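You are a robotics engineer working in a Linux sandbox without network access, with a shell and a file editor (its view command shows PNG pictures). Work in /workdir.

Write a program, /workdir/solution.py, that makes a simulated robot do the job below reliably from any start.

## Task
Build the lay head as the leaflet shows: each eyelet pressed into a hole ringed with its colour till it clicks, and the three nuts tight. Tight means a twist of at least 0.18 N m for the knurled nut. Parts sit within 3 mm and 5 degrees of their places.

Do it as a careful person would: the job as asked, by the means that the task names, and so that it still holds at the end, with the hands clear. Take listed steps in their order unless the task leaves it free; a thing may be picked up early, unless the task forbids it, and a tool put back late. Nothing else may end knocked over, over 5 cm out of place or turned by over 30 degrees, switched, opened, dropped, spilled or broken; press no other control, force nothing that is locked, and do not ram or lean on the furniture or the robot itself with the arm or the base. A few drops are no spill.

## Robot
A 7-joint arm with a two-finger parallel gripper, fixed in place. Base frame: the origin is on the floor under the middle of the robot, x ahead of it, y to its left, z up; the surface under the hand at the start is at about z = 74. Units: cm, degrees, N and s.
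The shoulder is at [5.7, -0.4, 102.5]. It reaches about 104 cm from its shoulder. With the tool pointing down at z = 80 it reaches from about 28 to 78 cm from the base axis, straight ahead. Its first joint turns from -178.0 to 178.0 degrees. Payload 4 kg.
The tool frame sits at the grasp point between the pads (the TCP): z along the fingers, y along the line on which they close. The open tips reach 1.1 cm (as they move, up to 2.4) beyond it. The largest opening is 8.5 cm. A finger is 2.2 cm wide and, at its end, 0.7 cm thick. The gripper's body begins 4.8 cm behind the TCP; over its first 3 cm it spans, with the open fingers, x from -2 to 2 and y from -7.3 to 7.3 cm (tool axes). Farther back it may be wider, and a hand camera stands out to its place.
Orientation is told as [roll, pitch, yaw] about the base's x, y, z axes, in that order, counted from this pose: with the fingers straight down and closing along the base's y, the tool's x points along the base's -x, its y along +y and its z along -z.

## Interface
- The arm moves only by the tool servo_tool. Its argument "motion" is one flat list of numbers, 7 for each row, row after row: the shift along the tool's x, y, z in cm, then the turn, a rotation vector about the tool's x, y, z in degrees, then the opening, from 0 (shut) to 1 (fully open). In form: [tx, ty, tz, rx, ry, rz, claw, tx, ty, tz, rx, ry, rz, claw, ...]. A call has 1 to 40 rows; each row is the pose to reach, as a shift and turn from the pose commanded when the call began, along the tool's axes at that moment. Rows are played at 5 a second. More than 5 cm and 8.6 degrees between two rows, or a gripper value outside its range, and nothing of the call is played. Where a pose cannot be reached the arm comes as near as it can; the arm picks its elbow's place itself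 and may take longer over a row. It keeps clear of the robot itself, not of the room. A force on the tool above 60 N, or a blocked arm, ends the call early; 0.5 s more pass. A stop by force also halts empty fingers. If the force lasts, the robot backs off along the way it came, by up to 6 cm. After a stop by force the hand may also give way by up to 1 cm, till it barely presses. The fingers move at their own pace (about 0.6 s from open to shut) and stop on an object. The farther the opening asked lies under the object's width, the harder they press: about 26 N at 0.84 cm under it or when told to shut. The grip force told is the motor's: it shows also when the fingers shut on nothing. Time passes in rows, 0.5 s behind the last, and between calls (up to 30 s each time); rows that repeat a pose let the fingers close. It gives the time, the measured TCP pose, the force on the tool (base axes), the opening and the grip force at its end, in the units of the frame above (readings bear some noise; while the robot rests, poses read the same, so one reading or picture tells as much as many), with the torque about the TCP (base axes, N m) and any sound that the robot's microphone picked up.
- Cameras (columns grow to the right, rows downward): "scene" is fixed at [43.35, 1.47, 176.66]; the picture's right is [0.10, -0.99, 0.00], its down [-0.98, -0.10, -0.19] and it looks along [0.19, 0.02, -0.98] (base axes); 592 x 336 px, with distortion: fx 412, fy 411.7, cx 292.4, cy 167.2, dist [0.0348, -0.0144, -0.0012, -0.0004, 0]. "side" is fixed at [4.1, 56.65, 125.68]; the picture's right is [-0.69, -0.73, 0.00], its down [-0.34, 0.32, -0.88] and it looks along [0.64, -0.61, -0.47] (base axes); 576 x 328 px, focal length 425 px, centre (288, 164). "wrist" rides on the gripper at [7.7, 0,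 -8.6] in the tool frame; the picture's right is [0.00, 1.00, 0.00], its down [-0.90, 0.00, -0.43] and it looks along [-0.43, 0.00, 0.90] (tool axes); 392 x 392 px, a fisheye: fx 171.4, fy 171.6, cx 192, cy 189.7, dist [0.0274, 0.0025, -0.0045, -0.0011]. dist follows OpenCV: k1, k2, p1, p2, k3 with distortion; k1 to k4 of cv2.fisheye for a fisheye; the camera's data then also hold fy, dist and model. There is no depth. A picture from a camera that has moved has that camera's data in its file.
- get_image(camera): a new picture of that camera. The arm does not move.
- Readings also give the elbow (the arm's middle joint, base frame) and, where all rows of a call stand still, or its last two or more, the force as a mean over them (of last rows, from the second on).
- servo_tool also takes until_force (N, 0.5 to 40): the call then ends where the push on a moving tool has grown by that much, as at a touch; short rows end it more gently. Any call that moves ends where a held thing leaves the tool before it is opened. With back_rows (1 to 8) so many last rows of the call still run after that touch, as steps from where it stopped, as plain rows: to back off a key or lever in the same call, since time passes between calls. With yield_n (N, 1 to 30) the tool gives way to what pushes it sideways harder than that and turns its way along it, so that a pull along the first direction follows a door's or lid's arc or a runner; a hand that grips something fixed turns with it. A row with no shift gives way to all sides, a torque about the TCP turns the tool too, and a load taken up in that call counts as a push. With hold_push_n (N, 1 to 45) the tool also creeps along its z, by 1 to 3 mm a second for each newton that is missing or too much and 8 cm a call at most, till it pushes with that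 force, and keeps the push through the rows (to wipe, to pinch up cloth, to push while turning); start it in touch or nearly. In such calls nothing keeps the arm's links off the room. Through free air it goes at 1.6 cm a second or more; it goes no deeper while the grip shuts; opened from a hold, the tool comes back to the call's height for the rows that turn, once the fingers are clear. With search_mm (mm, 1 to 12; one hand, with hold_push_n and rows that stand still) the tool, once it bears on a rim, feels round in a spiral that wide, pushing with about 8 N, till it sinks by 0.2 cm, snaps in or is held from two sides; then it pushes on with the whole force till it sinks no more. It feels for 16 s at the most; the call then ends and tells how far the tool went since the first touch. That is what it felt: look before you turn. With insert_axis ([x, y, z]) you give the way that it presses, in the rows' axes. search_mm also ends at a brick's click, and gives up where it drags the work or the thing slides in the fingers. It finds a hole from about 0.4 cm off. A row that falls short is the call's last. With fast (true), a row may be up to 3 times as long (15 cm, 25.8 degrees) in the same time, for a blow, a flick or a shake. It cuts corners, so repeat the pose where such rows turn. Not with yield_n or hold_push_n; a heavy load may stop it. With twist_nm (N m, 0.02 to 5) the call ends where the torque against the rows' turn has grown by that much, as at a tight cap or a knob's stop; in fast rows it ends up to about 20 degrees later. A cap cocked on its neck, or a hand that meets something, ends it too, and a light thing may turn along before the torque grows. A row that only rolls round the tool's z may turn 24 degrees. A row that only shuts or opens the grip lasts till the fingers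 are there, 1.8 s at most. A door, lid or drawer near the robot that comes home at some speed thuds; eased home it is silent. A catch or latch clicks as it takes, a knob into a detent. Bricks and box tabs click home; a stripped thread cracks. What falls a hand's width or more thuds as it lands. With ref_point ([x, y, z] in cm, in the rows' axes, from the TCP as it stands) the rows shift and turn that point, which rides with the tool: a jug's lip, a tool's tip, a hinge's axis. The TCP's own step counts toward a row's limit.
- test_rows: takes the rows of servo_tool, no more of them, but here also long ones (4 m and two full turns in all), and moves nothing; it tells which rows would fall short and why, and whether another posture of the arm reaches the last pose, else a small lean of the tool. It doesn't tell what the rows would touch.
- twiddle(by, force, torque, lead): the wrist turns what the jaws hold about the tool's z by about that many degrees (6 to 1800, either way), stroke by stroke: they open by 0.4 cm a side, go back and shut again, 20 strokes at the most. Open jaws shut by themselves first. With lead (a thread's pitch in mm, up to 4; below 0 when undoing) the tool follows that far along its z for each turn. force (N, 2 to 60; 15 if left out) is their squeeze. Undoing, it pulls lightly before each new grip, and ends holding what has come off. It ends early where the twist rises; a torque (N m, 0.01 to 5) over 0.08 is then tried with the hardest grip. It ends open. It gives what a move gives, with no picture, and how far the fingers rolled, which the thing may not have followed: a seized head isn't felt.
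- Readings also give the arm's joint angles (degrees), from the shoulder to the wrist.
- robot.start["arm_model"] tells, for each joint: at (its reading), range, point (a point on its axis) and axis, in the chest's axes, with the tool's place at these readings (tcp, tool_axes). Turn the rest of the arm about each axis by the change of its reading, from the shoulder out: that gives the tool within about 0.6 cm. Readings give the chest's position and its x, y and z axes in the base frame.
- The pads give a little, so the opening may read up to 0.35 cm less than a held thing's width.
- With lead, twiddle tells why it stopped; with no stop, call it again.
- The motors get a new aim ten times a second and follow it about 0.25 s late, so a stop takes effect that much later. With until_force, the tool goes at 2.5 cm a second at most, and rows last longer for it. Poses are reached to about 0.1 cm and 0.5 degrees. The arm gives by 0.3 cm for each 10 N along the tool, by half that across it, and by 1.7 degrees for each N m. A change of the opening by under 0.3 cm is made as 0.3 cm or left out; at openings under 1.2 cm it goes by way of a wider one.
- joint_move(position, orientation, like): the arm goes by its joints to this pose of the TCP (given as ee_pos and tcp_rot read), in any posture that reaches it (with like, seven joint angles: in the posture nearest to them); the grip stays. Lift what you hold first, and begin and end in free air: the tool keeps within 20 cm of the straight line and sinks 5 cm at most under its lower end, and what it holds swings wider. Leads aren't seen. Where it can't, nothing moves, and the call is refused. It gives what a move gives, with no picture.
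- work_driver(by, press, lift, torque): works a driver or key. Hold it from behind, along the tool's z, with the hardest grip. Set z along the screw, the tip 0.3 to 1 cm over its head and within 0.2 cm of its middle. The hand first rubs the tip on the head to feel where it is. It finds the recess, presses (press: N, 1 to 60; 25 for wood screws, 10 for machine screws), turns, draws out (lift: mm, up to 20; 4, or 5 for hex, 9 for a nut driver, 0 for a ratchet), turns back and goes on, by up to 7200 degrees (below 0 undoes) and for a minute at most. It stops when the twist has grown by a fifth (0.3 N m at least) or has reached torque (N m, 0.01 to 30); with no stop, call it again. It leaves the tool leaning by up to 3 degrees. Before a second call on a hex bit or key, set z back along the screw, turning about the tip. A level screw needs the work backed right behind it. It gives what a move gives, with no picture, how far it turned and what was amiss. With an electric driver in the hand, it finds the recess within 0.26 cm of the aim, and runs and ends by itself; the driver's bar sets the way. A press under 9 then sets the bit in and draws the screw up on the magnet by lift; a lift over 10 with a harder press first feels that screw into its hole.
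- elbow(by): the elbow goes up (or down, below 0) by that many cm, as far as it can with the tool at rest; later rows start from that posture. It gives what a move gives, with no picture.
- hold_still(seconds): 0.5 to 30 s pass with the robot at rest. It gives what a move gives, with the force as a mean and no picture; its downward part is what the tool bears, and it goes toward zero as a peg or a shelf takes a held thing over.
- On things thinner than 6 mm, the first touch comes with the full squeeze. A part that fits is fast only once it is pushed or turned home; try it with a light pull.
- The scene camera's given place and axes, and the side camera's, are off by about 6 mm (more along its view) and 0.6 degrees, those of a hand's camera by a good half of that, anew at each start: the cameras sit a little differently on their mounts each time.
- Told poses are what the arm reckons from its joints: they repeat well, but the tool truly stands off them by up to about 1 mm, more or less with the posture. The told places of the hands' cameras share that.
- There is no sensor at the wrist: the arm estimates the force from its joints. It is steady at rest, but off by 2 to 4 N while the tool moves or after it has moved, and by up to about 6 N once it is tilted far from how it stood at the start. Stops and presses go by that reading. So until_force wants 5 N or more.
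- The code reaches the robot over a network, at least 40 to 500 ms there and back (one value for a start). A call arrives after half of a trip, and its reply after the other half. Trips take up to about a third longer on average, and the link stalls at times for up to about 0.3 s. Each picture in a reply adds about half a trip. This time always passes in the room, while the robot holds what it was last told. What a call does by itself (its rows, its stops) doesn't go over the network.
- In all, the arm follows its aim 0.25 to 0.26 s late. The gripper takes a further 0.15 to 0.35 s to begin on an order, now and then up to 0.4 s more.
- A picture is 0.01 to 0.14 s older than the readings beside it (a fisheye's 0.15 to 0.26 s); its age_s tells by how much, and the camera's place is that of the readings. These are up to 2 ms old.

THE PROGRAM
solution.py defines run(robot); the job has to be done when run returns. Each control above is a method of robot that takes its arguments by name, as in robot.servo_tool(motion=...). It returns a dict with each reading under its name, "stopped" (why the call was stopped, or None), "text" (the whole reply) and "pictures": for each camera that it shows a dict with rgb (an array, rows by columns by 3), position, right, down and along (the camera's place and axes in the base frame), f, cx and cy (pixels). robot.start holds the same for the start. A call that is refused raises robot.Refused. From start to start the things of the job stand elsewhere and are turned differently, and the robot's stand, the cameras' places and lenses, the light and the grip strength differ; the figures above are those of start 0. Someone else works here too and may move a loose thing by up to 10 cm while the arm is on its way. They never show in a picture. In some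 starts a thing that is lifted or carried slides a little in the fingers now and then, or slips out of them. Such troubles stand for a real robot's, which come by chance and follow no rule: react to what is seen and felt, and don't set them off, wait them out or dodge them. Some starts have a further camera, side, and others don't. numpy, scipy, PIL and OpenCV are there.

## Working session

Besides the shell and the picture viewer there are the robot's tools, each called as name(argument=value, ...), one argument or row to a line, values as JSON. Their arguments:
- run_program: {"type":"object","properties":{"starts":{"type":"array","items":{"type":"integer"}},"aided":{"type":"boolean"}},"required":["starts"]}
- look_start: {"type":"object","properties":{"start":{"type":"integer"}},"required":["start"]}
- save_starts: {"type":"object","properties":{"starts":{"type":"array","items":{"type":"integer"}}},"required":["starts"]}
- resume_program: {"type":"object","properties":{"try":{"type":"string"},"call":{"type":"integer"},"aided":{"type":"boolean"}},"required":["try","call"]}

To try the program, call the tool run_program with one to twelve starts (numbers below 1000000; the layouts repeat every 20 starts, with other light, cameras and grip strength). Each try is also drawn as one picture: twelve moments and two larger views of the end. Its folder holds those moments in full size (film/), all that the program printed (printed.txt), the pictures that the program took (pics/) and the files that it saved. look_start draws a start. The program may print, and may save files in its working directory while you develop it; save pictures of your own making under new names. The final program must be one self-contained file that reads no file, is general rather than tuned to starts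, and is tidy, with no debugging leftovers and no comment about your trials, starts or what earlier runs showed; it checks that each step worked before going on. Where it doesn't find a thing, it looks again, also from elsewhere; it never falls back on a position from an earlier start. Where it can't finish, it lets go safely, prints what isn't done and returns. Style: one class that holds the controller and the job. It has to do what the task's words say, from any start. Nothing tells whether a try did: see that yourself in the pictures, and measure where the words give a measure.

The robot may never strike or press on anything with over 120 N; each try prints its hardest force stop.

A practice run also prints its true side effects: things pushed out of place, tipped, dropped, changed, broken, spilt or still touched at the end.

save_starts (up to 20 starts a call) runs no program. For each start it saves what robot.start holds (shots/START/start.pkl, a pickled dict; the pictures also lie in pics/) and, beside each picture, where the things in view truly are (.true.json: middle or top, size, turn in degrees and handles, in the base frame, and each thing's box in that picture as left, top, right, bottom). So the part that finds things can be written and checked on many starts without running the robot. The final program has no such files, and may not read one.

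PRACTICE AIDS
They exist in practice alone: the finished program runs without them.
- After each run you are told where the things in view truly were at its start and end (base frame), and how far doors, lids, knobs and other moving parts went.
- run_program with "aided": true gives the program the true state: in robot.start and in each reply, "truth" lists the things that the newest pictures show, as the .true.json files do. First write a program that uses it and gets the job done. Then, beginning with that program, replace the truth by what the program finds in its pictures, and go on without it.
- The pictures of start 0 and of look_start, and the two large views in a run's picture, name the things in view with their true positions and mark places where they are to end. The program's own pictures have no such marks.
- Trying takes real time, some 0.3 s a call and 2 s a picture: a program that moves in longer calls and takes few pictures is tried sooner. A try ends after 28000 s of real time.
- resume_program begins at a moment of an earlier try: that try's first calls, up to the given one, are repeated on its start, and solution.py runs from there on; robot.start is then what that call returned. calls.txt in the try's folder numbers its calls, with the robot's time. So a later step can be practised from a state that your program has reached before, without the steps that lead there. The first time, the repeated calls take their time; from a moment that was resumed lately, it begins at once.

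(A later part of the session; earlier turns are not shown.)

```bash
cd /workdir && cat dev/p2_vision.py
```

```text
# ---------------------------------------------------------------- pictures

def make_view(picture, tool, gap, mount):
    """A colour-balanced wrist picture with its gradients and the pose it was taken from."""
    image = picture["rgb"].astype(np.float32)
    pixels = image[20:200, 40:-40].reshape(-1, 3)
    high, low = pixels.max(1), pixels.min(1)
    dull = pixels[(high - low < 0.3 * high) & (high > 35) & (high < 200)]
    if len(dull) > 500:
        image *= (TABLE_COLOUR / np.median(dull, 0)).astype(np.float32)
    smooth = cv2.GaussianBlur(image, (0, 0), 0.6)
    view = SimpleNamespace(image=image, tool=tool, gap=gap, dist=np.array(picture["dist"]),
                           focal=np.array([picture["f"], picture["fy"]]),
                           centre=np.array([picture["cx"], picture["cy"]]),
                           gradient=[cv2.Scharr(smooth, -1, *d, scale=1 / 32) for d in ((1, 0), (0, 1))])
    set_mount(view, mount)
    return view


def set_mount(view, mount):
    """Places the lens; mount is its shift and turn from the nominal place, in the tool frame."""
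    view.eye = apply(view.tool, LENS + mount[:3])
    view.axes = LENS_AXES @ turn(mount[3:]).T @ view.tool[1].T


def project(view, points):
    local = (np.asarray(points, float) - view.eye) @ view.axes.T
    across = np.hypot(local[..., 0], local[..., 1]) + 1e-9
    angle = np.arctan2(across, local[..., 2])
    bent = angle * np.polyval([*view.dist[::-1], 1.0], np.minimum(angle, 1.4) ** 2)
    return local[..., :2] * (bent / across)[..., None] * view.focal + view.centre


def sample(image, pixels):
    grid = pixels.reshape(-1, pixels.shape[-2], 2).astype(np.float32)
    values = cv2.remap(image, grid, None, cv2.INTER_CUBIC, borderMode=cv2.BORDER_REPLICATE)
    return values.reshape(*pixels.shape[:-1], -1)


def in_sight(view, points):
    """Which points lie within the picture and are not hidden by the hand."""
    ray = points - view.eye
    seen = ray @ view.axes[2] > 0.5 * np.linalg.norm(ray, axis=-1)
    eye, ray = relative(view.tool, view.eye), ray @ view.tool[1] + 1e-9
    for side in ([1, 1, 1], [1, -1, 1]):
        for box in hand_boxes(view.gap) * side:
            first, second = (box[0] - eye) / ray, (box[1] - eye) / ray
            enter, leave = np.minimum(first, second).max(-1), np.maximum(first, second).min(-1)
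            seen &= (enter > leave) | (enter > 1) | (leave < 0)
    return seen


def colour_at(view, points):
    """The median colour at those of the points that are in sight."""
    seen = in_sight(view, points)
    if seen.sum() < 3:
        return np.full(3, np.nan)
    return np.median(sample(view.image, project(view, points[seen])), 0)


def ring_colour(view, centre, radius):
    return colour_at(view, centre + polar(radius, np.arange(0, 360, 15)))


def looks_like(kind, colour):
    red, green, blue = np.moveaxis(colour, -1, 0)
    neutral = (blue < 1.3 * red + 5) & (red < 1.3 * blue + 5)
    if kind in ("plate", "nut"):
        return (red > 1.45 * blue) & (green > 1.2 * blue) & (red > 70)
    if kind in ("carrier", "tray"):
        return (blue > 1.45 * red) & (blue > 1.15 * green)
    if kind == "pink":
        return (red > 1.18 * green) & (blue > 0.8 * green) & (red > 110)
    if kind == "white":
        return neutral & (green > 150)
    if kind == "black":
        return (blue < 1.45 * red + 5) & (red < 1.3 * blue + 5) & (green < 115)
    return neutral & (green > 60)


def plan_view(view, z, step):
    """The picture as seen from above on the level z: (image, places, which are in sight)."""
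    half = 1.25 * (view.eye[2] - z)
    axis = np.arange(-half, half, step)
    places = np.stack(np.meshgrid(view.eye[0] + axis, view.eye[1] + axis, [z], indexing="ij"), -1)[:, :, 0]
    seen = in_sight(view, places[::4, ::4]).repeat(4, 0).repeat(4, 1)[:len(axis), :len(axis)]
    return sample(view.image, project(view, places)), places, seen


def find_circles(view, radii, z, least=0.3):
    """The centres of concentric level circles at height z, the clearest first, with their scores."""
    step = max(0.1, radii[0] / 22)
    image, places, seen = plan_view(view, z, step)
    pixel = (view.eye[2] - z) / view.focal[0] / step
    image = cv2.GaussianBlur(image, (0, 0), max(0.6 * pixel, 0.7))
    gx, gy = (cv2.Scharr(image, -1, *d, scale=max(pixel, 1) / 32) for d in ((0, 1), (1, 0)))
    weight = seen / ((gx * gx + gy * gy).sum(-1) + (1.5 * EDGE_STRENGTH) ** 2)
    field = [(gx * gx - gy * gy).sum(-1) * weight, 2 * (gx * gy).sum(-1) * weight]
    size = int(radii[0] / step) + 3
    x, y = np.mgrid[-size:size + 1, -size:size + 1]
    rings = sum(np.exp(-2 * (np.hypot(x, y) - radius / step) ** 2) for radius in radii)
    doubled = 2 * np.arctan2(y, x)
    score = sum(cv2.filter2D(part, -1, rings * wave(doubled) / rings.sum(), borderType=cv2.BORDER_CONSTANT)
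                for part, wave in zip(field, (np.cos, np.sin)))
    peaks = (score >= cv2.dilate(score, np.ones((size, size)))) & (score > least) & seen
    order = np.argsort(-score[peaks])
    return list(zip(places[peaks][order], score[peaks][order]))


# ---------------------------------------------------------------- edge models
# A model is (edges, solids). An edge point is a row: place, tangent, outward normal, and the colour
# weights of a signal that rises outwards (zero: any change of colour). A solid is an upright
# cylinder (x, y, bottom, top, radius) that may hide edges.

def circle(centre, radius, signal=(0, 0, 0), angles=None):
    if angles is None:
        angles = np.linspace(0, 360, int(np.clip(32 * radius, 20, 120)), endpoint=False)
    outward = polar(1.0, angles)
    return np.hstack([centre + radius * outward, polar(1.0, angles + 90), outward,
                      np.tile(signal, (len(angles), 1))])


def line(start, end, outward, count):
    along = (end - start) / np.linalg.norm(end - start)
    return np.hstack([np.linspace(start, end, count), np.tile([*along, *outward, 0, 0, 0], (count, 1))])


def part_model(kind, eye):
    """The edges of a loose part, for a lens at eye in the part's frame."""
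    part = PARTS[kind]
    edges = [circle(0 * UP, part.radius), circle(0 * UP, part.bore)]
    solids = [(0, 0, -part.head, 0, part.radius), (0, 0, -part.height, -part.head, part.stem)]
    if kind == "carrier":
        for _, angle in STUDS:
            hole, side = polar(STUD_CIRCLE, angle, -part.head), polar(1.0, angle + 90)
            edges += [circle(hole, 0.43), circle(hole, ARM_HALF_WIDTH, angles=angle + np.linspace(-90, 90, 13))]
            edges += [line(polar(3.0, angle, -part.head) + s * ARM_HALF_WIDTH * side,
                           hole + s * ARM_HALF_WIDTH * side, s * side, 12) for s in (-1, 1)]
        return np.vstack(edges), solids
    edges.append(circle(-part.head * UP, part.radius))
    distance = np.hypot(*eye[:2])
    if distance > 2 * part.radius:
        for sign in (-1, 1):
            side = polar(1.0, np.degrees(np.arctan2(eye[1], eye[0]) + sign * np.arccos(part.radius / distance)))
            edges.append(line(part.radius * side, part.radius * side - part.head * UP, side, 2 + int(3 * part.head)))
    return np.vstack(edges), solids


def plate_model(eye, filled, solids):
    """The plate's rim and painted rings, and the heads of the eyelets in the filled holes."""
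    rim = circle(0 * UP, PLATE_RADIUS, -YELLOWNESS)
    edges = [rim[((eye - rim[:, :3]) * rim[:, 6:9]).sum(1) < 0.5]]
    for index, (hole, radius) in enumerate(zip(HOLES, RING_RADII)):
        centre = polar(*hole)
        edges.append(circle(centre, radius + RING_HALF_WIDTH, YELLOWNESS))
        if index in filled:
            part = PARTS[filled[index]]
            top = circle(centre + part.head * UP, part.radius, YELLOWNESS)
            behind = eye + (top[:, :3] - eye) * eye[2] / (eye[2] - part.head)
            edges.append(top[level_distance(behind, centre) > radius + RING_HALF_WIDTH + 0.05])
            solids = solids + [(*centre[:2], 0, part.head, part.radius + 0.15)]
        else:
            edges.append(circle(centre, radius - RING_HALF_WIDTH, -YELLOWNESS))
    return np.vstack(edges), solids


def hidden(points, eye, solids):
    """Which points have one of the solids between them and the eye."""
    x, y, bottom, top, radius = np.array(solids, float).T[:, :, None]
    ray = eye - points + 1e-9
    low, high = (bottom + 0.03 - points[:, 2]) / ray[:, 2], (top - 0.03 - points[:, 2]) / ray[:, 2]
    enter, leave = np.maximum(np.minimum(low, high), 0), np.minimum(np.maximum(low, high), 1)
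    dx, dy = points[:, 0] - x, points[:, 1] - y
    nearest = np.clip(-(dx * ray[:, 0] + dy * ray[:, 1]) / (ray[:, :2] ** 2).sum(1), enter, leave)
    return ((enter < leave) & (np.hypot(dx + nearest * ray[:, 0], dy + nearest * ray[:, 1]) < radius - 0.03)).any(0)


def visible_edges(view, model, pose):
    """The model's edge points in sight, with their pixels and their normals in the picture."""
    eye = relative(pose, view.eye)
    edges, solids = model(eye)
    edges = edges[~hidden(edges[:, :3], eye, solids) & in_sight(view, apply(pose, edges[:, :3]))]
    pixels, along, outward = (project(view, apply(pose, edges[:, :3] + 0.01 * shift))
                              for shift in (0, edges[:, 3:6], edges[:, 6:9]))
    normals = (along - pixels)[:, ::-1] * [1, -1]
    normals *= np.where(((outward - pixels) * normals).sum(1) < 0, -1, 1)[:, None]
    return edges, pixels, normals / (np.linalg.norm(normals, axis=1, keepdims=True) + 1e-12)


def edge_response(view, edges, normals, pixels):
    """How strongly the picture changes across each edge point, at a row of pixels for each."""
    change = sum(sample(view.gradient[i], pixels) * normals[:, i, None, None] for i in (0, 1))
    signal = edges[:, None, 9:]
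    return np.where(signal.any(-1), (change * signal).sum(-1), np.linalg.norm(change, axis=-1))


def match_edges(view, edges, pixels, normals, span):
    """The nearest clear edge across each point: its offset in pixels, and whether there is one."""
    offsets = np.arange(-span - 0.25, span + 0.26, 0.25)
    response = edge_response(view, edges, normals, pixels[:, None] + offsets[:, None] * normals[:, None])
    before, middle, after = response[:, :-2], response[:, 1:-1], response[:, 2:]
    peaks = (middle >= before) & (middle > after) & (middle > EDGE_STRENGTH)
    merit = peaks * np.sqrt(np.abs(middle)) * np.exp(-(offsets[1:-1] / span) ** 2)
    best = np.arange(len(edges)), merit.argmax(1)
    fraction = 0.5 * (before - after)[best] / np.minimum((before - 2 * middle + after)[best], -1e-6)
    return offsets[1:-1][best[1]] + 0.25 * np.clip(fraction, -1, 1), peaks[best]


def fit_edges(view, model, pose, freedom, search=0):
    """Moves a model onto the picture's edges; freedom is how far (x, y, z, three turns) may plausibly go.

    With search, it first looks that many pixels around. The result holds the pose and, as quality,
    the share of the visible edge points that lie on an edge.
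    """
    freedom = np.array(freedom, float)
    free, change = freedom > 0, np.zeros(6)

    def posed(values):
        change[free] = values
        return pose[0] + change[:3], turn(change[3:]) @ pose[1]

    def solve(values, points, normals, targets, scale):
        def residuals(trial):
            miss = ((project(view, apply(posed(trial), points)) - targets) * normals).sum(1) / scale
            return np.r_[np.sign(miss) * np.sqrt(np.log1p(miss ** 2)), trial / freedom[free]]
        return least_squares(residuals, values, max_nfev=12).x

    values = np.zeros(free.sum())
    fit = SimpleNamespace(pose=pose, quality=0.0, count=0)
    for span in ([None] if search else []) + [2.0, 1.5, 1.0, 0.75]:
        edges, pixels, normals = visible_edges(view, model, posed(values))
        if len(edges) < 15:
            return fit
        if span is None:
            shifts = np.mgrid[-search:search + 0.1:0.7, -search:search + 0.1:0.7].reshape(2, -1).T
            response = edge_response(view, edges, normals, pixels[:, None] + shifts)
            score = np.sqrt(np.clip(response, 0, 8 * EDGE_STRENGTH)).mean(0)
            values = solve(values, edges[:, :3], normals, pixels + shifts[score.argmax()], 2.0)
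            continue
        offsets, found = match_edges(view, edges, pixels, normals, span)
        fit.points, fit.normals = edges[found, :3], normals[found]
        fit.targets = (pixels + offsets[:, None] * normals)[found]
        values = solve(values, fit.points, fit.normals, fit.targets, 0.25 * span + 0.2)
    fit.pose, fit.quality, fit.count = posed(values), found.mean(), int(found.sum())
    return fit


def fit_part(view, kind, pose, freedom, search=0):
    return fit_edges(view, lambda eye: part_model(kind, eye), pose, freedom, search)


def carrier_heading(view, top):
    """Which way the carrier's arms point, and how much of them shows blue there."""
    angles = np.arange(-60, 60, 2.0)
    spokes = np.array([polar(r, angles + a + side, -PARTS["carrier"].head)
                       for _, a in STUDS for r in (4.0, 5.2) for side in (-8, 0, 8)]).swapaxes(0, 1)
    blue = looks_like("carrier", sample(view.image, project(view, top + spokes))).mean(1)
    mean = np.angle((blue * np.exp(3j * np.radians(angles))).sum(), deg=True) / 3
    return mean, blue.max() - blue.min()


def find_parts(view, kind, z):
    """The fits of all upright parts of a kind whose top is at about z."""
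    part, fits = PARTS[kind], []
    for top, _ in find_circles(view, (part.radius, part.bore), z)[:30]:
        if not looks_like(kind, ring_colour(view, top, (part.radius + part.bore) / 2)):
            continue
        yaw, arms = carrier_heading(view, top) if kind == "carrier" else (0, 1)
        if arms > 0.5:
            freedom = (1, 1, 0.05, 0, 0, 5 * (kind == "carrier"))
            fits.append(fit_part(view, kind, (top, turn([0, 0, yaw])), freedom, search=2))
    return sorted((fit for fit in fits if fit.quality > 0.55), key=lambda fit: -fit.quality)


def find_plate(view, z):
    """Rough poses of the plate, from its yellow disc and the pattern of its holes."""
    poses = []
    for centre, _ in find_circles(view, (PLATE_RADIUS,), z, least=0.15)[:3]:
        if looks_like("plate", ring_colour(view, centre, PLATE_RADIUS - 0.5)):
            angles = np.arange(-60, 60, 1.0)
            spots = np.array([polar(radius, angles + angle) + offset for radius, angle in HOLES
                              for offset in polar(1.1, np.arange(0, 360, 45))]
                             + [polar(radius, angles + angle) for radius, angle in HOLES] * 4).swapaxes(0, 1)
            colours = sample(view.image, project(view, centre + spots))
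            other = (~looks_like("plate", colours) & in_sight(view, centre + spots)).mean(1)
            best = angles[np.convolve(np.tile(other, 3), np.hanning(11), "same")[120:240].argmax()]
            poses += [(centre, turn([0, 0, (best + step + 60) % 120 - 60])) for step in (0, 40, 80)]
    return poses
```

```bash
cd /workdir && cat dev/base.py dev/vt.py dev/t1.py dev/show.py; cat solution.py | head -150
```

```text
import numpy as np, cv2, pickle, time
from scipy.spatial.transform import Rotation as Rot
np.set_printoptions(suppress=True,precision=2,linewidth=200)
R0=np.diag([-1.,1,-1])
def RR(rpy): return Rot.from_euler('xyz',rpy,degrees=True).as_matrix()@R0
def TR(yaw,tilt=0): return Rot.from_euler('ZY',[yaw,-tilt],degrees=True).as_matrix()@R0
SKIP=('time_s','ee_pos','tcp_rot','ft_force','moment','finger_gap','finger_force','stopped','text','pictures','truth','elbow','chest position','chest axes','joint angles',"joints allow a turn about the tool's z of",'arm_model')
class B:
    def __init__(s,robot):
        s.r=robot; s.last=robot.start; s.claw=min(1,robot.start['finger_gap']/8.5); s.f=open('text.log','w'); s.g=open('short.log','w'); s.sync()
    def sync(s): s.cp,s.cR=s.p,s.R
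    @property
    def p(s): return np.array(s.last['ee_pos'],float)
    @property
    def R(s): return RR(s.last['tcp_rot'])
    def rows(s,p,R,claw,step=4.,turn=7.,n=None):
        d=s.cR.T@(np.asarray(p,float)-s.cp); w=Rot.from_matrix(s.cR.T@R).as_rotvec(degrees=True)
        n=n or int(max(1,np.ceil(np.linalg.norm(d)/step),np.ceil(np.linalg.norm(w)/turn)))
        return [[*(d*k/n),*(w*k/n),claw] for k in range(1,n+1)]
    def servo(s,rows,tag='',**kw):
        l=s.last=s.r.servo_tool(motion=[float(x) for r in rows for x in r],**kw); s.claw=rows[-1][6]
        s.cp=s.cp+s.cR@rows[-1][:3]; s.cR=s.cR@Rot.from_rotvec(rows[-1][3:6],degrees=True).as_matrix()
        s.log(l,tag)
        if l['stopped'] or 'hold_push_n' in kw: s.sync()
        return l
    def log(s,l,tag=''):
        s.f.write(l['text']+'\n\n'); s.f.flush(); s.last=l
        print(tag,l['time_s'],s.p,'e',s.p-s.cp,Rot.from_matrix(s.R@s.cR.T).as_rotvec(degrees=True).round(1),'F',l['ft_force'],'Mz',l['moment'][2],'g',l['finger_gap'],l['finger_force'],(l['stopped'] or '').replace('the force on the tool changed by as much as was asked; the commanded pose now lies on the row\'s line, as far along as the tool got','TOUCH'),{k:v for k,v in l.items() if k not in SKIP and not k.startswith('stopped')} or '',file=s.g,flush=True)
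    def go(s,p,R=None,claw=None,step=4.,turn=7.,n=None,rest=0,**kw):
        R=s.cR if R is None else R; claw=s.claw if claw is None else claw
        r=s.rows(p,R,claw,step,turn,n); return s.servo(r+r[-1:]*rest,**kw)
    def pic(s,name,cam='wrist'):
        o=s.last=s.r.hold_still(seconds=0.5); g=s.r.get_image(camera=cam); p=g['pictures'][cam]
        pickle.dump(dict(p,ee=np.array(o['ee_pos']),R=RR(o['tcp_rot']),gap=o['finger_gap'],q=o['joint angles'],truth=g.get('truth')),open(name+'.pkl','wb')); return p
    def home(s):
        s.log(s.r.joint_move(position=[52,4,100],orientation=[0,0,0],like=[-35,50,-80,85,-130,-90,-40])); s.cp,s.cR=np.array([52.,4,100]),R0
exec(open('/workdir/dev/p1_head.py').read()+open('/workdir/dev/p2_vision.py').read())
import pickle,time,glob,json
np.set_printoptions(suppress=True,precision=2,linewidth=200)
def load(f,mount=None):
    p=pickle.load(open(f,'rb'))
    v=make_view(p,(p['ee'],p['R']),p['gap'],p.get('mount') if mount is None else mount); v.raw=p; return v
def startview(i):
    s=pickle.load(open(f'/workdir/shots/{i}/start.pkl','rb'))
    return make_view(s['pictures']['wrist'],(np.array(s['ee_pos']),Rotation.from_euler('xyz',s['tcp_rot'],degrees=True).as_matrix()@FINGERS_DOWN),8.5,np.zeros(6))
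def draw(view,items,centre=None,half=100,sc=3,label=''):
    c=np.array([192,180.]) if centre is None else np.round(project(view,centre))
    im=cv2.getRectSubPix(np.clip(view.image,0,255).astype(np.uint8),(2*half+1,2*half+1),(float(c[0]),float(c[1])))
    im=cv2.resize(im,None,fx=sc,fy=sc,interpolation=cv2.INTER_CUBIC)
    for model,pose in items:
        e,px,n=visible_edges(view,model,pose)
        if not len(e): continue
        o,f=match_edges(view,e,px,n,0.75)
        for q,ok in zip((px-c+half+0.5)*sc-0.5,f): cv2.circle(im,tuple(np.round(q).astype(int)),0 if sc<4 else 1,(0,255,0) if ok else (255,0,0),-1)
    cv2.putText(im,label,(3,12),0,0.4,(255,255,255),1); return im
def sheet(ims,cols,out='/tmp/a.png'):
    while len(ims)%cols: ims.append(ims[0]*0)
    cv2.imwrite(out,np.vstack([np.hstack(ims[i:i+cols]) for i in range(0,len(ims),cols)])[...,::-1])
pm=lambda k:(lambda eye:part_model(k,eye))
studs=[(*polar(*s)[:2],0,6.5,0.6) for s in STUDS]
from vt import *
he=np.array([-0.183,0.027,0.35,0.193,0.017,-0.077]); ims=[]
for n,kinds in [('eye09',EYELETS),('nut13',('spacer','nut','die','carrier')),('nut17',('carrier','die','spacer'))]:
    v=load(f'../runs/004_start0/{n}.pkl',he); it=[]
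    for k in PARTS:
        t=time.time(); F=find_parts(v,k,74+PARTS[k].stored)
        if F: print(n,k,round(time.time()-t,2),[(f.pose[0].round(2).tolist(),round(float(f.quality),2)) for f in F])
        it+=[(pm(k),f.pose) for f in F]
    ims.append(draw(v,it))
v=load('../runs/005_start0/after2.pkl',he); M=lambda eye:plate_model(eye,{1:'pink'},studs)
f=fit_edges(v,M,(np.array([63.4,4.6,76.2]),turn([0,0,-17])),(1,1,.1,0,0,3),search=4); print(f.pose[0],heading(f.pose[1]),f.quality,f.count); ims.append(draw(v,[(M,f.pose)]))
sheet(ims,2)
M=lambda eye:plate_model(eye,{},studs)
for i in range(20):
    v=startview(i); t=time.time(); F=[fit_edges(v,M,p,(1,1,.3,0,0,3),search=2) for p in find_plate(v,76.2)]
    tr=[t for t in json.load(open(f'../shots/{i}/pics/000_scene.true.json'))['things'] if t['name']=='lay plate']
    print(i,tr and (tr[0]['centre'][:2],tr[0]['yaw']+90),[(f.pose[0][:2].round(1).tolist(),round(heading(f.pose[1])),round(float(f.quality),2)) for f in F],round(time.time()-t,1))
import sys
from geo import *
# show.py out scale cols x0,y0,x1,y1 files...
out,sc,cols,box=sys.argv[1],float(sys.argv[2]),int(sys.argv[3]),sys.argv[4]
ims=[]
for f in sys.argv[5:]:
    im=pickle.load(open(f,'rb'))['rgb'] if f.endswith('pkl') else cv2.imread(f)[...,::-1]
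    if box!='-':
        x0,y0,x1,y1=map(int,box.split(',')); im=im[y0:y1,x0:x1]
    im=cv2.resize(np.ascontiguousarray(im),None,fx=sc,fy=sc,interpolation=cv2.INTER_CUBIC)
    cv2.putText(im,f.split('/')[-1],(3,12),0,0.4,(255,255,0),1); ims.append(im)
while len(ims)%cols: ims.append(ims[0]*0)
cv2.imwrite(out,np.vstack([np.hstack(ims[i:i+cols]) for i in range(0,len(ims),cols)])[...,::-1])
import numpy as np, cv2, pickle, time
from scipy.spatial.transform import Rotation as Rot
np.set_printoptions(suppress=True,precision=2,linewidth=200)
R0=np.diag([-1.,1,-1])
def RR(rpy): return Rot.from_euler('xyz',rpy,degrees=True).as_matrix()@R0
def TR(yaw,tilt=0): return Rot.from_euler('ZY',[yaw,-tilt],degrees=True).as_matrix()@R0
SKIP=('time_s','ee_pos','tcp_rot','ft_force','moment','finger_gap','finger_force','stopped','text','pictures','truth','elbow','chest position','chest axes','joint angles',"joints allow a turn about the tool's z of",'arm_model')
class B:
    def __init__(s,robot):
        s.r=robot; s.last=robot.start; s.claw=min(1,robot.start['finger_gap']/8.5); s.f=open('text.log','w'); s.g=open('short.log','w'); s.sync()
    def sync(s): s.cp,s.cR=s.p,s.R
    @property
    def p(s): return np.array(s.last['ee_pos'],float)
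    @property
    def R(s): return RR(s.last['tcp_rot'])
    def rows(s,p,R,claw,step=4.,turn=7.,n=None):
        d=s.cR.T@(np.asarray(p,float)-s.cp); w=Rot.from_matrix(s.cR.T@R).as_rotvec(degrees=True)
        n=n or int(max(1,np.ceil(np.linalg.norm(d)/step),np.ceil(np.linalg.norm(w)/turn)))
        return [[*(d*k/n),*(w*k/n),claw] for k in range(1,n+1)]
    def servo(s,rows,tag='',**kw):
        l=s.last=s.r.servo_tool(motion=[float(x) for r in rows for x in r],**kw); s.claw=rows[-1][6]
        s.cp=s.cp+s.cR@rows[-1][:3]; s.cR=s.cR@Rot.from_rotvec(rows[-1][3:6],degrees=True).as_matrix()
        s.log(l,tag)
        if l['stopped'] or 'hold_push_n' in kw: s.sync()
        return l
    def log(s,l,tag=''):
        s.f.write(l['text']+'\n\n'); s.f.flush(); s.last=l
        print(tag,l['time_s'],s.p,'e',s.p-s.cp,Rot.from_matrix(s.R@s.cR.T).as_rotvec(degrees=True).round(1),'F',l['ft_force'],'Mz',l['moment'][2],'g',l['finger_gap'],l['finger_force'],(l['stopped'] or '').replace('the force on the tool changed by as much as was asked; the commanded pose now lies on the row\'s line, as far along as the tool got','TOUCH'),{k:v for k,v in l.items() if k not in SKIP and not k.startswith('stopped')} or '',file=s.g,flush=True)
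    def go(s,p,R=None,claw=None,step=4.,turn=7.,n=None,rest=0,**kw):
        R=s.cR if R is None else R; claw=s.claw if claw is None else claw
        r=s.rows(p,R,claw,step,turn,n); return s.servo(r+r[-1:]*rest,**kw)
    def pic(s,name,cam='wrist'):
        o=s.last=s.r.hold_still(seconds=0.5); g=s.r.get_image(camera=cam); p=g['pictures'][cam]
        pickle.dump(dict(p,ee=np.array(o['ee_pos']),R=RR(o['tcp_rot']),gap=o['finger_gap'],q=o['joint angles'],truth=g.get('truth')),open(name+'.pkl','wb')); return p
    def home(s):
        s.log(s.r.joint_move(position=[52,4,100],orientation=[0,0,0],like=[-35,50,-80,85,-130,-90,-40])); s.cp,s.cR=np.array([52.,4,100]),R0
def run(robot):
    b=B(robot); b.home()
    C=np.array([63.35,4.57]); yaw=-16.7
    S=[C+6.4*np.array([np.cos(a),np.sin(a)]) for a in np.radians(yaw+np.array([0,120,240]))]
    for k,(y,s) in enumerate(zip((-13.5,-20,-26.5),S)):
        b.go([61.98,y,89.2],TR(0),0.4); b.go([61.98,y,84]); b.go([61.98,y,80.2],step=0.5,until_force=6); b.go(b.cp,claw=0,rest=3,tag='grip')
        b.go(b.cp+[0,0,4],step=1); b.go(b.cp+[0,0,5]); b.go([*s,89.2],tag='over'); b.pic(f'sp{k}')
        b.go([*s,81.3],step=0.3,until_force=7,tag='down'); b.pic(f'spd{k}')
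        b.go(b.cp,claw=0.35,rest=2); b.go([*s,89.2])
    c=np.array([74.68,-20.1]); R=TR(-1,12)
    def at(xy,ztip,R,L): return np.r_[xy,ztip]-R[:,2]*L
    b.go(at(c,84,R,2.06),R,0.8); b.go(at(c,78,R,2.06)); b.pic('car0'); b.go(at(c,75.15,R,2.06),step=0.4,until_force=6,tag='car down'); b.go(b.cp,claw=0,rest=3,tag='grip'); b.pic('car1')
    b.go(b.cp+[0,0,10]); b.pic('car2'); R=TR(yaw,12); b.go(at(C,85.2,R,2.06),R); b.pic('car3')
    b.go(at(C,82.1,R,2.06),step=0.2,until_force=7,tag='car set'); b.pic('car4')
    b.go(b.cp,claw=0.8,rest=2); b.go(b.cp+[0,0,6]); b.pic('car5')
    n=[55.48,-15.37]; s=S[1]
    b.go([*n,90],TR(0),0.5); b.go([*n,81]); b.go([*n,78.15],step=0.5,until_force=6);  b.go(b.cp,claw=0,rest=3,tag='grip'); b.go([*n,89]); b.pic('n0')
    b.go([*s,89]); b.pic('n1'); b.go([*s,86.8]); b.go([*s,85],step=0.15,until_force=6,tag='nut touch'); b.pic('n2')
    b.log(robot.twiddle(by=360,force=15,torque=0.25,lead=1.25),'tw'); b.sync(); b.pic('n3')
    b.log(robot.twiddle(by=1800,force=15,torque=0.25,lead=1.25),'tw'); b.sync(); b.pic('n4')
    b.log(robot.twiddle(by=1800,force=15,torque=0.25,lead=1.25),'tw'); b.sync(); b.pic('n5')
    b.claw=0.5; b.go(b.cp+[0,0,5]); b.pic('n6')
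    d=[59.5,-32.48]
    b.go([*d,90],TR(0),0.65); b.go([*d,81]); b.go([*d,78.0],step=0.5,until_force=6);  b.go(b.cp,claw=0,rest=3,tag='grip'); b.go([*d,90]); b.pic('d0')
    b.go([*C,90]); b.pic('d1'); b.go([*C,88]);b.go([*C,85],step=0.2,until_force=7,tag='die touch'); b.pic('d2')
    b.go(b.cp-[0,0,1.2],step=0.2,until_force=20,tag='die press'); b.go(b.cp,claw=0.62,rest=2); b.go([*C,94]); b.pic('d3')
    R=TR(0,45); b.go([45,4.6,94]); b.go(np.array([42,4.6,88])-R@[7.7,0,-8.6],R,1); b.pic('d4')
```

```bash
cd /workdir && ls shots/0 shots/0/pics runs/006_start0 runs/006_start0/film | head -100; cat runs/006_start0/short.log | cut -c1-260 | head -100; cat shots/0/pics/000_scene.true.json | head -c 2500
```

```text
runs/006_start0:
calls.txt
car0.pkl
car1.pkl
car2.pkl
car3.pkl
car4.pkl
car5.pkl
d0.pkl
d1.pkl
d2.pkl
d3.pkl
d4.pkl
film
film.png
n0.pkl
n1.pkl
n2.pkl
n3.pkl
n4.pkl
n5.pkl
n6.pkl
pics
printed.txt
short.log
solution.py
sp0.pkl
sp1.pkl
sp2.pkl
spd0.pkl
spd1.pkl
spd2.pkl
text.log

runs/006_start0/film:
00_0s.png
01_22s.png
02_43s.png
03_54s.png
04_69s.png
05_80s.png
06_100s.png
07_112s.png
08_126s.png
09_168s.png
10_329s.png
11_347s.png

shots/0:
pics
start.pkl

shots/0/pics:
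000_scene.json
000_scene.png
000_scene.true.json
000_side.json
000_side.png
000_side.true.json
000_wrist.json
000_wrist.png
000_wrist.true.json
 17.2 [ 51.98   3.99 100.01] e [ 6.36 -1.93 -9.12] [-0.2  0.1 -0.1] F [0.8, -0.4, -1.0] Mz 0.01 g 8.51 0.0  
 19.1 [ 61.99 -13.49  89.15] e [ 0.01  0.01 -0.05] [0. 0. 0.] F [1.3, 0.7, 0.4] Mz -0.01 g 3.37 0.1  
 20.1 [ 61.94 -13.49  83.93] e [-0.04  0.01 -0.07] [-0.1  0.   0. ] F [1.7, 0.0, 1.3] Mz -0.13 g 3.37 0.0  
 22.3 [ 61.95 -13.47  80.15] e [-0.03  0.03 -0.05] [-0.1  0.   0. ] F [1.2, -0.9, 2.0] Mz 0.0 g 3.37 0.1  
grip 24.2 [ 61.94 -13.48  80.24] e [-0.04  0.02  0.04] [-0.1  0.   0. ] F [1.5, -1.0, 1.6] Mz 0.01 g 1.58 25.8  {'mean force': [1.5, -0.91, 1.76]}
 25.8 [ 61.94 -13.51  84.27] e [-0.04 -0.01  0.07] [-0.1  0.   0. ] F [1.3, 0.0, -1.0] Mz -0.1 g 1.58 25.3  
 26.7 [ 61.96 -13.46  89.2 ] e [-0.02  0.04  0.  ] [-0.1  0.   0. ] F [0.9, 1.2, -1.1] Mz -0.13 g 1.58 25.5  
over 28.4 [69.45  2.73 89.18] e [-0.03 -0.   -0.02] [-0.1  0.   0. ] F [1.4, 0.9, -1.0] Mz 0.03 g 1.58 25.7  
down 35.6 [69.48  2.74 81.63] e [-0.    0.01  0.33] [-0.1 -0.1 -0. ] F [0.1, 0.7, 4.3] Mz 0.13 g 1.58 25.7  
 38.8 [69.46  2.74 81.63] e [-0.02  0.01  0.33] [-0.1  0.   0. ] F [1.1, 1.0, -0.3] Mz 0.13 g 3.0 0.1  {'mean force': [1.09, 0.89, -0.14]}
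 40.5 [69.5   2.64 89.11] e [ 0.02 -0.09 -0.09] [-0.1  0.   0. ] F [1.8, -0.1, -0.2] Mz -0.14 g 3.0 0.0  
 43.1 [ 62.03 -19.9   89.25] e [0.05 0.1  0.05] [-0.1  0.   0. ] F [0.9, 0.8, -0.3] Mz -0.09 g 3.4 0.0  
 44.8 [ 62.02 -20.03  84.  ] e [ 0.04 -0.03  0.  ] [-0.1  0.   0. ] F [1.1, 1.3, 0.2] Mz -0.17 g 3.4 0.0  
 47.0 [ 62.01 -20.01  80.2 ] e [ 0.03 -0.01  0.  ] [-0.1  0.1  0. ] F [1.4, 0.9, 0.3] Mz -0.12 g 3.4 0.1  
grip 48.9 [ 62.01 -20.01  80.22] e [ 0.03 -0.01  0.02] [-0.1  0.   0. ] F [1.4, 0.9, 0.3] Mz -0.12 g 1.58 25.9  {'mean force': [1.45, 0.87, 0.32]}
 50.3 [ 61.98 -20.03  84.28] e [ 0.   -0.03  0.08] [-0.1  0.   0. ] F [1.6, 0.8, -1.5] Mz -0.3 g 1.58 26.0  
 51.3 [ 61.95 -19.98  89.24] e [-0.03  0.02  0.04] [0. 0. 0.] F [0.9, 1.6, -0.9] Mz -0.11 g 1.58 25.7  
over 53.4 [61.9  10.75 89.19] e [ 0.02 -0.05 -0.01] [-0.2  0.  -0.1] F [1.2, 0.6, -0.5] Mz -0.16 g 1.58 25.7  
down 60.6 [61.87 10.82 81.61] e [-0.01  0.02  0.31] [-0.1  0.  -0.1] F [-0.7, 0.1, 5.5] Mz -0.11 g 1.58 25.9  
 63.8 [61.85 10.81 81.61] e [-0.03  0.01  0.31] [-0.1  0.1  0. ] F [0.9, 0.3, 0.0] Mz -0.12 g 3.0 0.2  {'mean force': [0.81, 0.36, -0.03]}
 65.5 [61.83 10.81 89.2 ] e [-0.05  0.01  0.  ] [-0.1  0.1  0. ] F [2.2, 0.3, -0.4] Mz -0.13 g 3.0 0.0  
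 68.8 [ 62.03 -26.4   89.21] e [0.05 0.1  0.01] [-0.1  0.1  0. ] F [0.5, 0.4, -0.5] Mz -0.08 g 3.4 0.1  
 69.8 [ 61.99 -26.44  84.  ] e [0.01 0.06 0.  ] [-0.1  0.1 -0.1] F [0.5, 0.6, 0.3] Mz -0.12 g 3.4 0.0  
 72.7 [ 61.95 -26.53  80.19] e [-0.03 -0.03 -0.01] [-0.1  0.1 -0.1] F [1.7, 1.1, 0.0] Mz -0.1 g 3.4 0.0  
grip 74.4 [ 61.95 -26.52  80.21] e [-0.03 -0.02  0.01] [-0.1  0.1  0. ] F [1.8, 1.1, 0.2] Mz -0.1 g 1.58 25.8  {'mean force': [1.74, 1.04, 0.09]}
 75.8 [ 61.93 -26.45  84.25] e [-0.05  0.05  0.05] [-0.1  0.1  0. ] F [0.9, 0.7, -1.3] Mz -0.19 g 1.58 25.5  
 76.8 [ 61.98 -26.49  89.23] e [0.   0.01 0.03] [0.  0.1 0. ] F [1.7, 0.5, -1.9] Mz -0.15 g 1.58 24.7  
over 78.8 [58.67  0.21 89.22] e [-0.02  0.03  0.02] [-0.2  0.  -0.1] F [2.7, 0.0, -0.1] Mz -0.03 g 1.58 25.8  
down 85.9 [58.73  0.21 81.61] e [0.04 0.03 0.31] [-0.1  0.   0. ] F [0.9, 1.1, 4.9] Mz -0.03 g 1.58 26.0  
 89.1 [58.72  0.21 81.61] e [0.03 0.03 0.31] [-0.1  0.1  0. ] F [1.8, 1.3, 0.3] Mz -0.04 g 3.0 0.1  {'mean force': [1.84, 1.31, 0.47]}
 90.8 [58.67  0.07 89.12] e [-0.02 -0.11 -0.08] [-0.1  0.1 -0.1] F [1.0, 0.3, 0.3] Mz -0.03 g 3.0 0.1  
 93.5 [ 74.3  -20.04  86.12] e [0.05 0.05 0.11] [ 0.   0.1 -0.2] F [-0.5, 1.1, 0.4] Mz -0.05 g 6.8 0.0  
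 94.7 [ 74.24 -20.07  80.1 ] e [-0.01  0.02  0.09] [ 0.   0.1 -0.2] F [0.2, 1.7, -0.3] Mz -0.1 g 6.8 0.0  
car down 98.0 [ 74.3  -20.09  77.23] e [0.05 0.   0.07] [ 0.   0.1 -0.2] F [0.7, 1.3, 1.2] Mz -0.13 g 6.8 0.1  
grip 100.0 [ 74.29 -20.09  77.23] e [0.04 0.   0.07] [ 0.   0.1 -0.2] F [0.8, 1.5, 1.2] Mz -0.13 g 5.08 25.7  {'mean force': [0.7, 1.4, 1.18]}
 102.3 [ 74.21 -20.05  87.25] e [-0.04  0.04  0.09] [ 0.1  0.2 -0.2] F [0.3, -0.2, -1.7] Mz -0.12 g 5.08 26.2  
 106.3 [62.99  4.65 87.23] e [ 0.05 -0.04  0.02] [ 0.1  0.2 -0.1] F [2.0, 1.1, -1.6] Mz -0.18 g 5.08 25.5  
car set 111.3 [62.99  4.68 84.18] e [ 0.05 -0.01  0.07] [-0.1  0.2 -0. ] F [1.5, 1.4, 0.7] Mz -0.11 g 5.05 25.3  
 114.1 [62.95  4.66 84.07] e [ 0.01 -0.03 -0.04] [-0.1 -0.2 -0.1] F [1.1, 1.0, -0.4] Mz -0.12 g 6.83 0.1  {'mean force': [1.24, 1.17, -0.18]}
 115.2 [62.98  4.67 90.12] e [ 0.04 -0.02  0.01] [ 0.  -0.2 -0.1] F [1.1, 0.6, -1.6] Mz 0.03 g 6.83 0.1  
 119.1 [ 55.58 -15.32  89.95] e [ 0.1   0.05 -0.05] [-0.   0.2  0. ] F [1.0, -0.5, 0.9] Mz -0.13 g 4.22 0.2  
 120.3 [ 55.57 -15.31  80.96] e [ 0.09  0.06 -0.04] [-0.   0.2  0. ] F [2.7, 0.1, 1.0] Mz -0.03 g 4.22 0.1  
 122.8 [ 55.45 -15.33  78.19] e [-0.03  0.04  0.04] [-0.   0.1  0. ] F [1.2, 1.5, 0.1] Mz -0.02 g 4.22 0.1  
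grip 124.5 [ 55.48 -15.39  78.21] e [ 0.   -0.02  0.06] [-0.   0.1  0. ] F [1.3, 1.0, 0.1] Mz -0.05 g 2.71 25.8  {'mean force': [1.35, 1.24, 0.18]}
 126.5 [ 55.42 -15.4   88.96] e [-0.06 -0.03 -0.04] [-0.   0.1  0. ] F [1.6, 1.0, -1.8] Mz -0.04 g 2.71 26.1  
 130.3 [61.86 10.7  88.99] e [-0.02 -0.1  -0.01] [-0.  -0.2  0. ] F [2.1, 0.4, -1.7] Mz -0.03 g 2.71 25.5  
 132.3 [61.87 10.74 86.86] e [-0.01 -0.06  0.06] [-0.  -0.2  0. ] F [2.3, 0.1, -0.8] Mz -0.08 g 2.71 25.5  
nut touch 134.0 [61.87 10.8  86.14] e [-0.01  0.    1.14] [ 0.1 -0.2  0. ] F [1.9, 0.3, 0.1] Mz -0.05 g 2.71 26.0 stopped in row 6: TOUCH 
tw 167.9 [61.85 10.8  85.97] e [-0.02  0.   -0.17] [-0.2  0.1  0.3] F [1.2, 0.8, -2.2] Mz -0.01 g 4.12 0.0  {'mean force': [1.17, 0.85, -2.22], 'fingers rolled': 360.0, 'strokes': 4}
tw 231.1 [61.83 10.77 85.67] e [-0.02 -0.03 -0.3 ] [   0.4    0.5 -140.1] F [0.1, 1.3, 0.2] Mz -0.08 g 4.12 0.1  {'mean force': [-0.04, 1.1, 0.21], 'fingers rolled': 860.0, 'strokes': 6}
tw 311.9 [61.86 10.77 85.49] e [ 0.03  0.   -0.18] [  1.2  -0.8 115.8] F [1.1, 1.7, -1.0] Mz -0.09 g 4.09 0.0 the twist at the wrist rose to the torque asked for {'mean force': [0.99, 1.7, -1.01], 'fingers rolled': 810.0, 'strokes': 7}
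 314.0 [61.85 10.76 90.56] e [-0.01 -0.01  0.07] [ 0.1 -0.1 -0. ] F [0.8, 1.0, -1.0] Mz -0.09 g 4.36 0.0  
 318.1 [ 59.53 -32.57  89.9 ] e [ 0.03 -0.09 -0.1 ] [ 0.3  0.1 -0.1] F [1.5, 0.8, -0.9] Mz -0.22 g 5.54 0.2  
 319.3 [ 59.6  -32.46  80.97] e [ 0.1   0.02 -0.03] [ 0.  0. -0.] F [1.3, 1.2, 0.0] Mz -0.13 g 5.54 0.1  
 321.2 [ 59.51 -32.5   77.93] e [ 0.01 -0.02 -0.07] [ 0.   0.1 -0. ] F [1.1, 0.3, -1.6] Mz -0.15 g 5.54 0.0  
grip 323.0 [ 59.59 -32.49  77.96] e [ 0.09 -0.01 -0.04] [ 0.  -0.  -0.1] F [1.2, 0.5, -1.9] Mz -0.12 g 3.99 25.9  {'mean force': [1.1, 0.49, -1.76]}
 324.4 [ 59.55 -32.46  89.96] e [ 0.05  0.02 -0.04] [ 0.1  0.1 -0.1] F [2.1, 1.3, -3.2] Mz -0.06 g 3.99 26.0  
 328.1 [63.39  4.54 89.94] e [ 0.04 -0.03 -0.06] [-0.1  0.  -0.2] F [1.2, -0.3, -3.0] Mz -0.1 g 3.99 25.2  
 330.1 [63.43  4.58 88.07] e [0.08 0.01 0.07] [ 0.  0. -0.] F [0.7, 0.6, -2.8] Mz 0.05 g 3.99 25.7  
die touch 333.8 [63.37  4.6  84.93] e [ 0.02  0.03 -0.07] [ 0.   0.1 -0.1] F [1.9, -0.1, -2.7] Mz 0.01 g 3.99 25.5  
die press 337.0 [63.42  4.62 83.81] e [0.07 0.05 0.01] [ 0.  0. -0.] F [1.8, -0.8, -2.9] Mz -0.06 g 3.99 25.7  
 338.6 [63.42  4.62 83.8 ] e [0.07 0.05 0.  ] [ 0.  0. -0.] F [2.0, -0.6, -1.1] Mz -0.08 g 5.25 0.1  {'mean force': [1.88, -0.66, -1.57]}
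 339.7 [63.39  4.54 94.04] e [ 0.04 -0.03  0.04] [ 0.1 -0.  -0.1] F [1.3, -0.2, -1.0] Mz -0.13 g 5.25 0.1  
 342.6 [45.01  4.57 93.94] e [ 0.01 -0.03 -0.06] [ 0.  -0.1 -0. ] F [2.4, 1.0, -1.0] Mz -0.09 g 5.25 0.0  
 346.2 [53.61  4.56 87.39] e [ 0.08 -0.04  0.03] [ 0.   0.2 -0.2] F [0.7, 1.6, -0.6] Mz -0.29 g 8.51 0.1  
{"time_s": 0.0, "things": [{"name": "lay plate", "centre": [63.4, 4.6, 78.4], "size": [22.0, 22.0, 8.8], "yaw": -107.0, "tilt": 0, "foot_top_z": [74.0, 82.7], "box": [247, 122, 336, 207]}, {"name": "die carrier", "centre": [74.7, -20.1, 75.1], "size": [13.4, 11.9, 2.2], "yaw": -91.0, "tilt": 0, "foot_top_z": [74.0, 76.2], "box": [364, 110, 417, 158]}, {"name": "closing die", "centre": [59.5, -32.5, 75.4], "size": [4.0, 4.0, 2.8], "yaw": -90.0, "tilt": 0, "foot_top_z": [74.0, 76.8], "box": [430, 187, 450, 205]}, {"name": "long spacer", "centre": [62.0, -13.5, 77.3], "size": [1.6, 1.6, 5.0], "yaw": -90.0, "tilt": 0, "foot_top_z": [74.8, 79.8], "box": [359, 172, 370, 182]}, {"name": "long spacer", "centre": [62.0, -20.0, 77.3], "size": [1.6, 1.6, 5.0], "yaw": -90.0, "tilt": 0, "foot_top_z": [74.8, 79.8], "box": [385, 174, 397, 184]}, {"name": "long spacer", "centre": [62.0, -26.5, 77.3], "size": [1.6, 1.6, 5.0], "yaw": -90.0, "tilt": 0, "foot_top_z": [74.8, 79.8], "box": [411, 177, 425, 187]}, {"name": "pink eyelet", "centre": [58.5, 34.8, 75.6], "size": [2.6, 2.6, 1.7], "yaw": -90.0, "tilt": 0, "foot_top_z": [74.7, 76.4], "box": [163, 166, 174, 178]}, {"name": "pink eyelet", "centre": [64.1, 40.2, 75.6], "size": [2.6, 2.6, 1.7], "yaw": -90.0, "tilt": 0, "foot_top_z": [74.7, 76.4], "box": [144, 143, 156, 153]}, {"name": "pink eyelet", "centre": [58.5, 24.0, 75.6], "size": [2.6, 2.6, 1.7], "yaw": -90.0, "tilt": 0, "foot_top_z": [74.7, 76.4], "box": [206, 171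, 217, 182]}, {"name": "black eyelet", "centre": [64.1, 29.4, 75.6], "size": [2.1, 2.1, 1.7], "yaw": -90.0, "tilt": 0, "foot_top_z": [74.7, 76.4], "box": [189, 148, 198, 157]}, {"name": "white eyelet", "centre": [69.7, 34.8, 75.6], "size": [2.1, 2.1, 1.7], "yaw": -90.0, "tilt": 0, "foot_top_z": [74.7, 76.4], "box": [171, 125, 180, 133]}, {"name": "white eyelet", "centre": [58.5, 40.2, 75.6], "size": [2.1, 2.1, 1.7], "yaw": -90.0, "tilt": 0, "foot_top_z": [74.7, 76.4], "box": [142, 166, 151, 174]}, {"name": "black eyelet", "centre": [69.7, 24.0, 75.6], "size": [2.1, 2.1, 1.7], "yaw": -90.0, "tilt": 0, "foot_top_z": [74.7, 76.4], "box": [213, 129, 222, 137]}, {"name": "white eyelet", "centre": [58.5, 29.4, 75.6], "size": [2.1, 2.1, 1.7], "yaw": -90.0, "tilt": 0, "foot_top_z": [74.7, 76.4], "box": [186, 170, 195, 179]}, {"name": "white eyelet", "centre": [64.1, 34.8, 75.6], "size": [2.1, 2.1, 1.7], "yaw": -90.0, "tilt": 0, "foot_top_z": [74.7, 76.4], "box": [167, 146, 177, 155]}, {"name": "black eyelet", "cent
```

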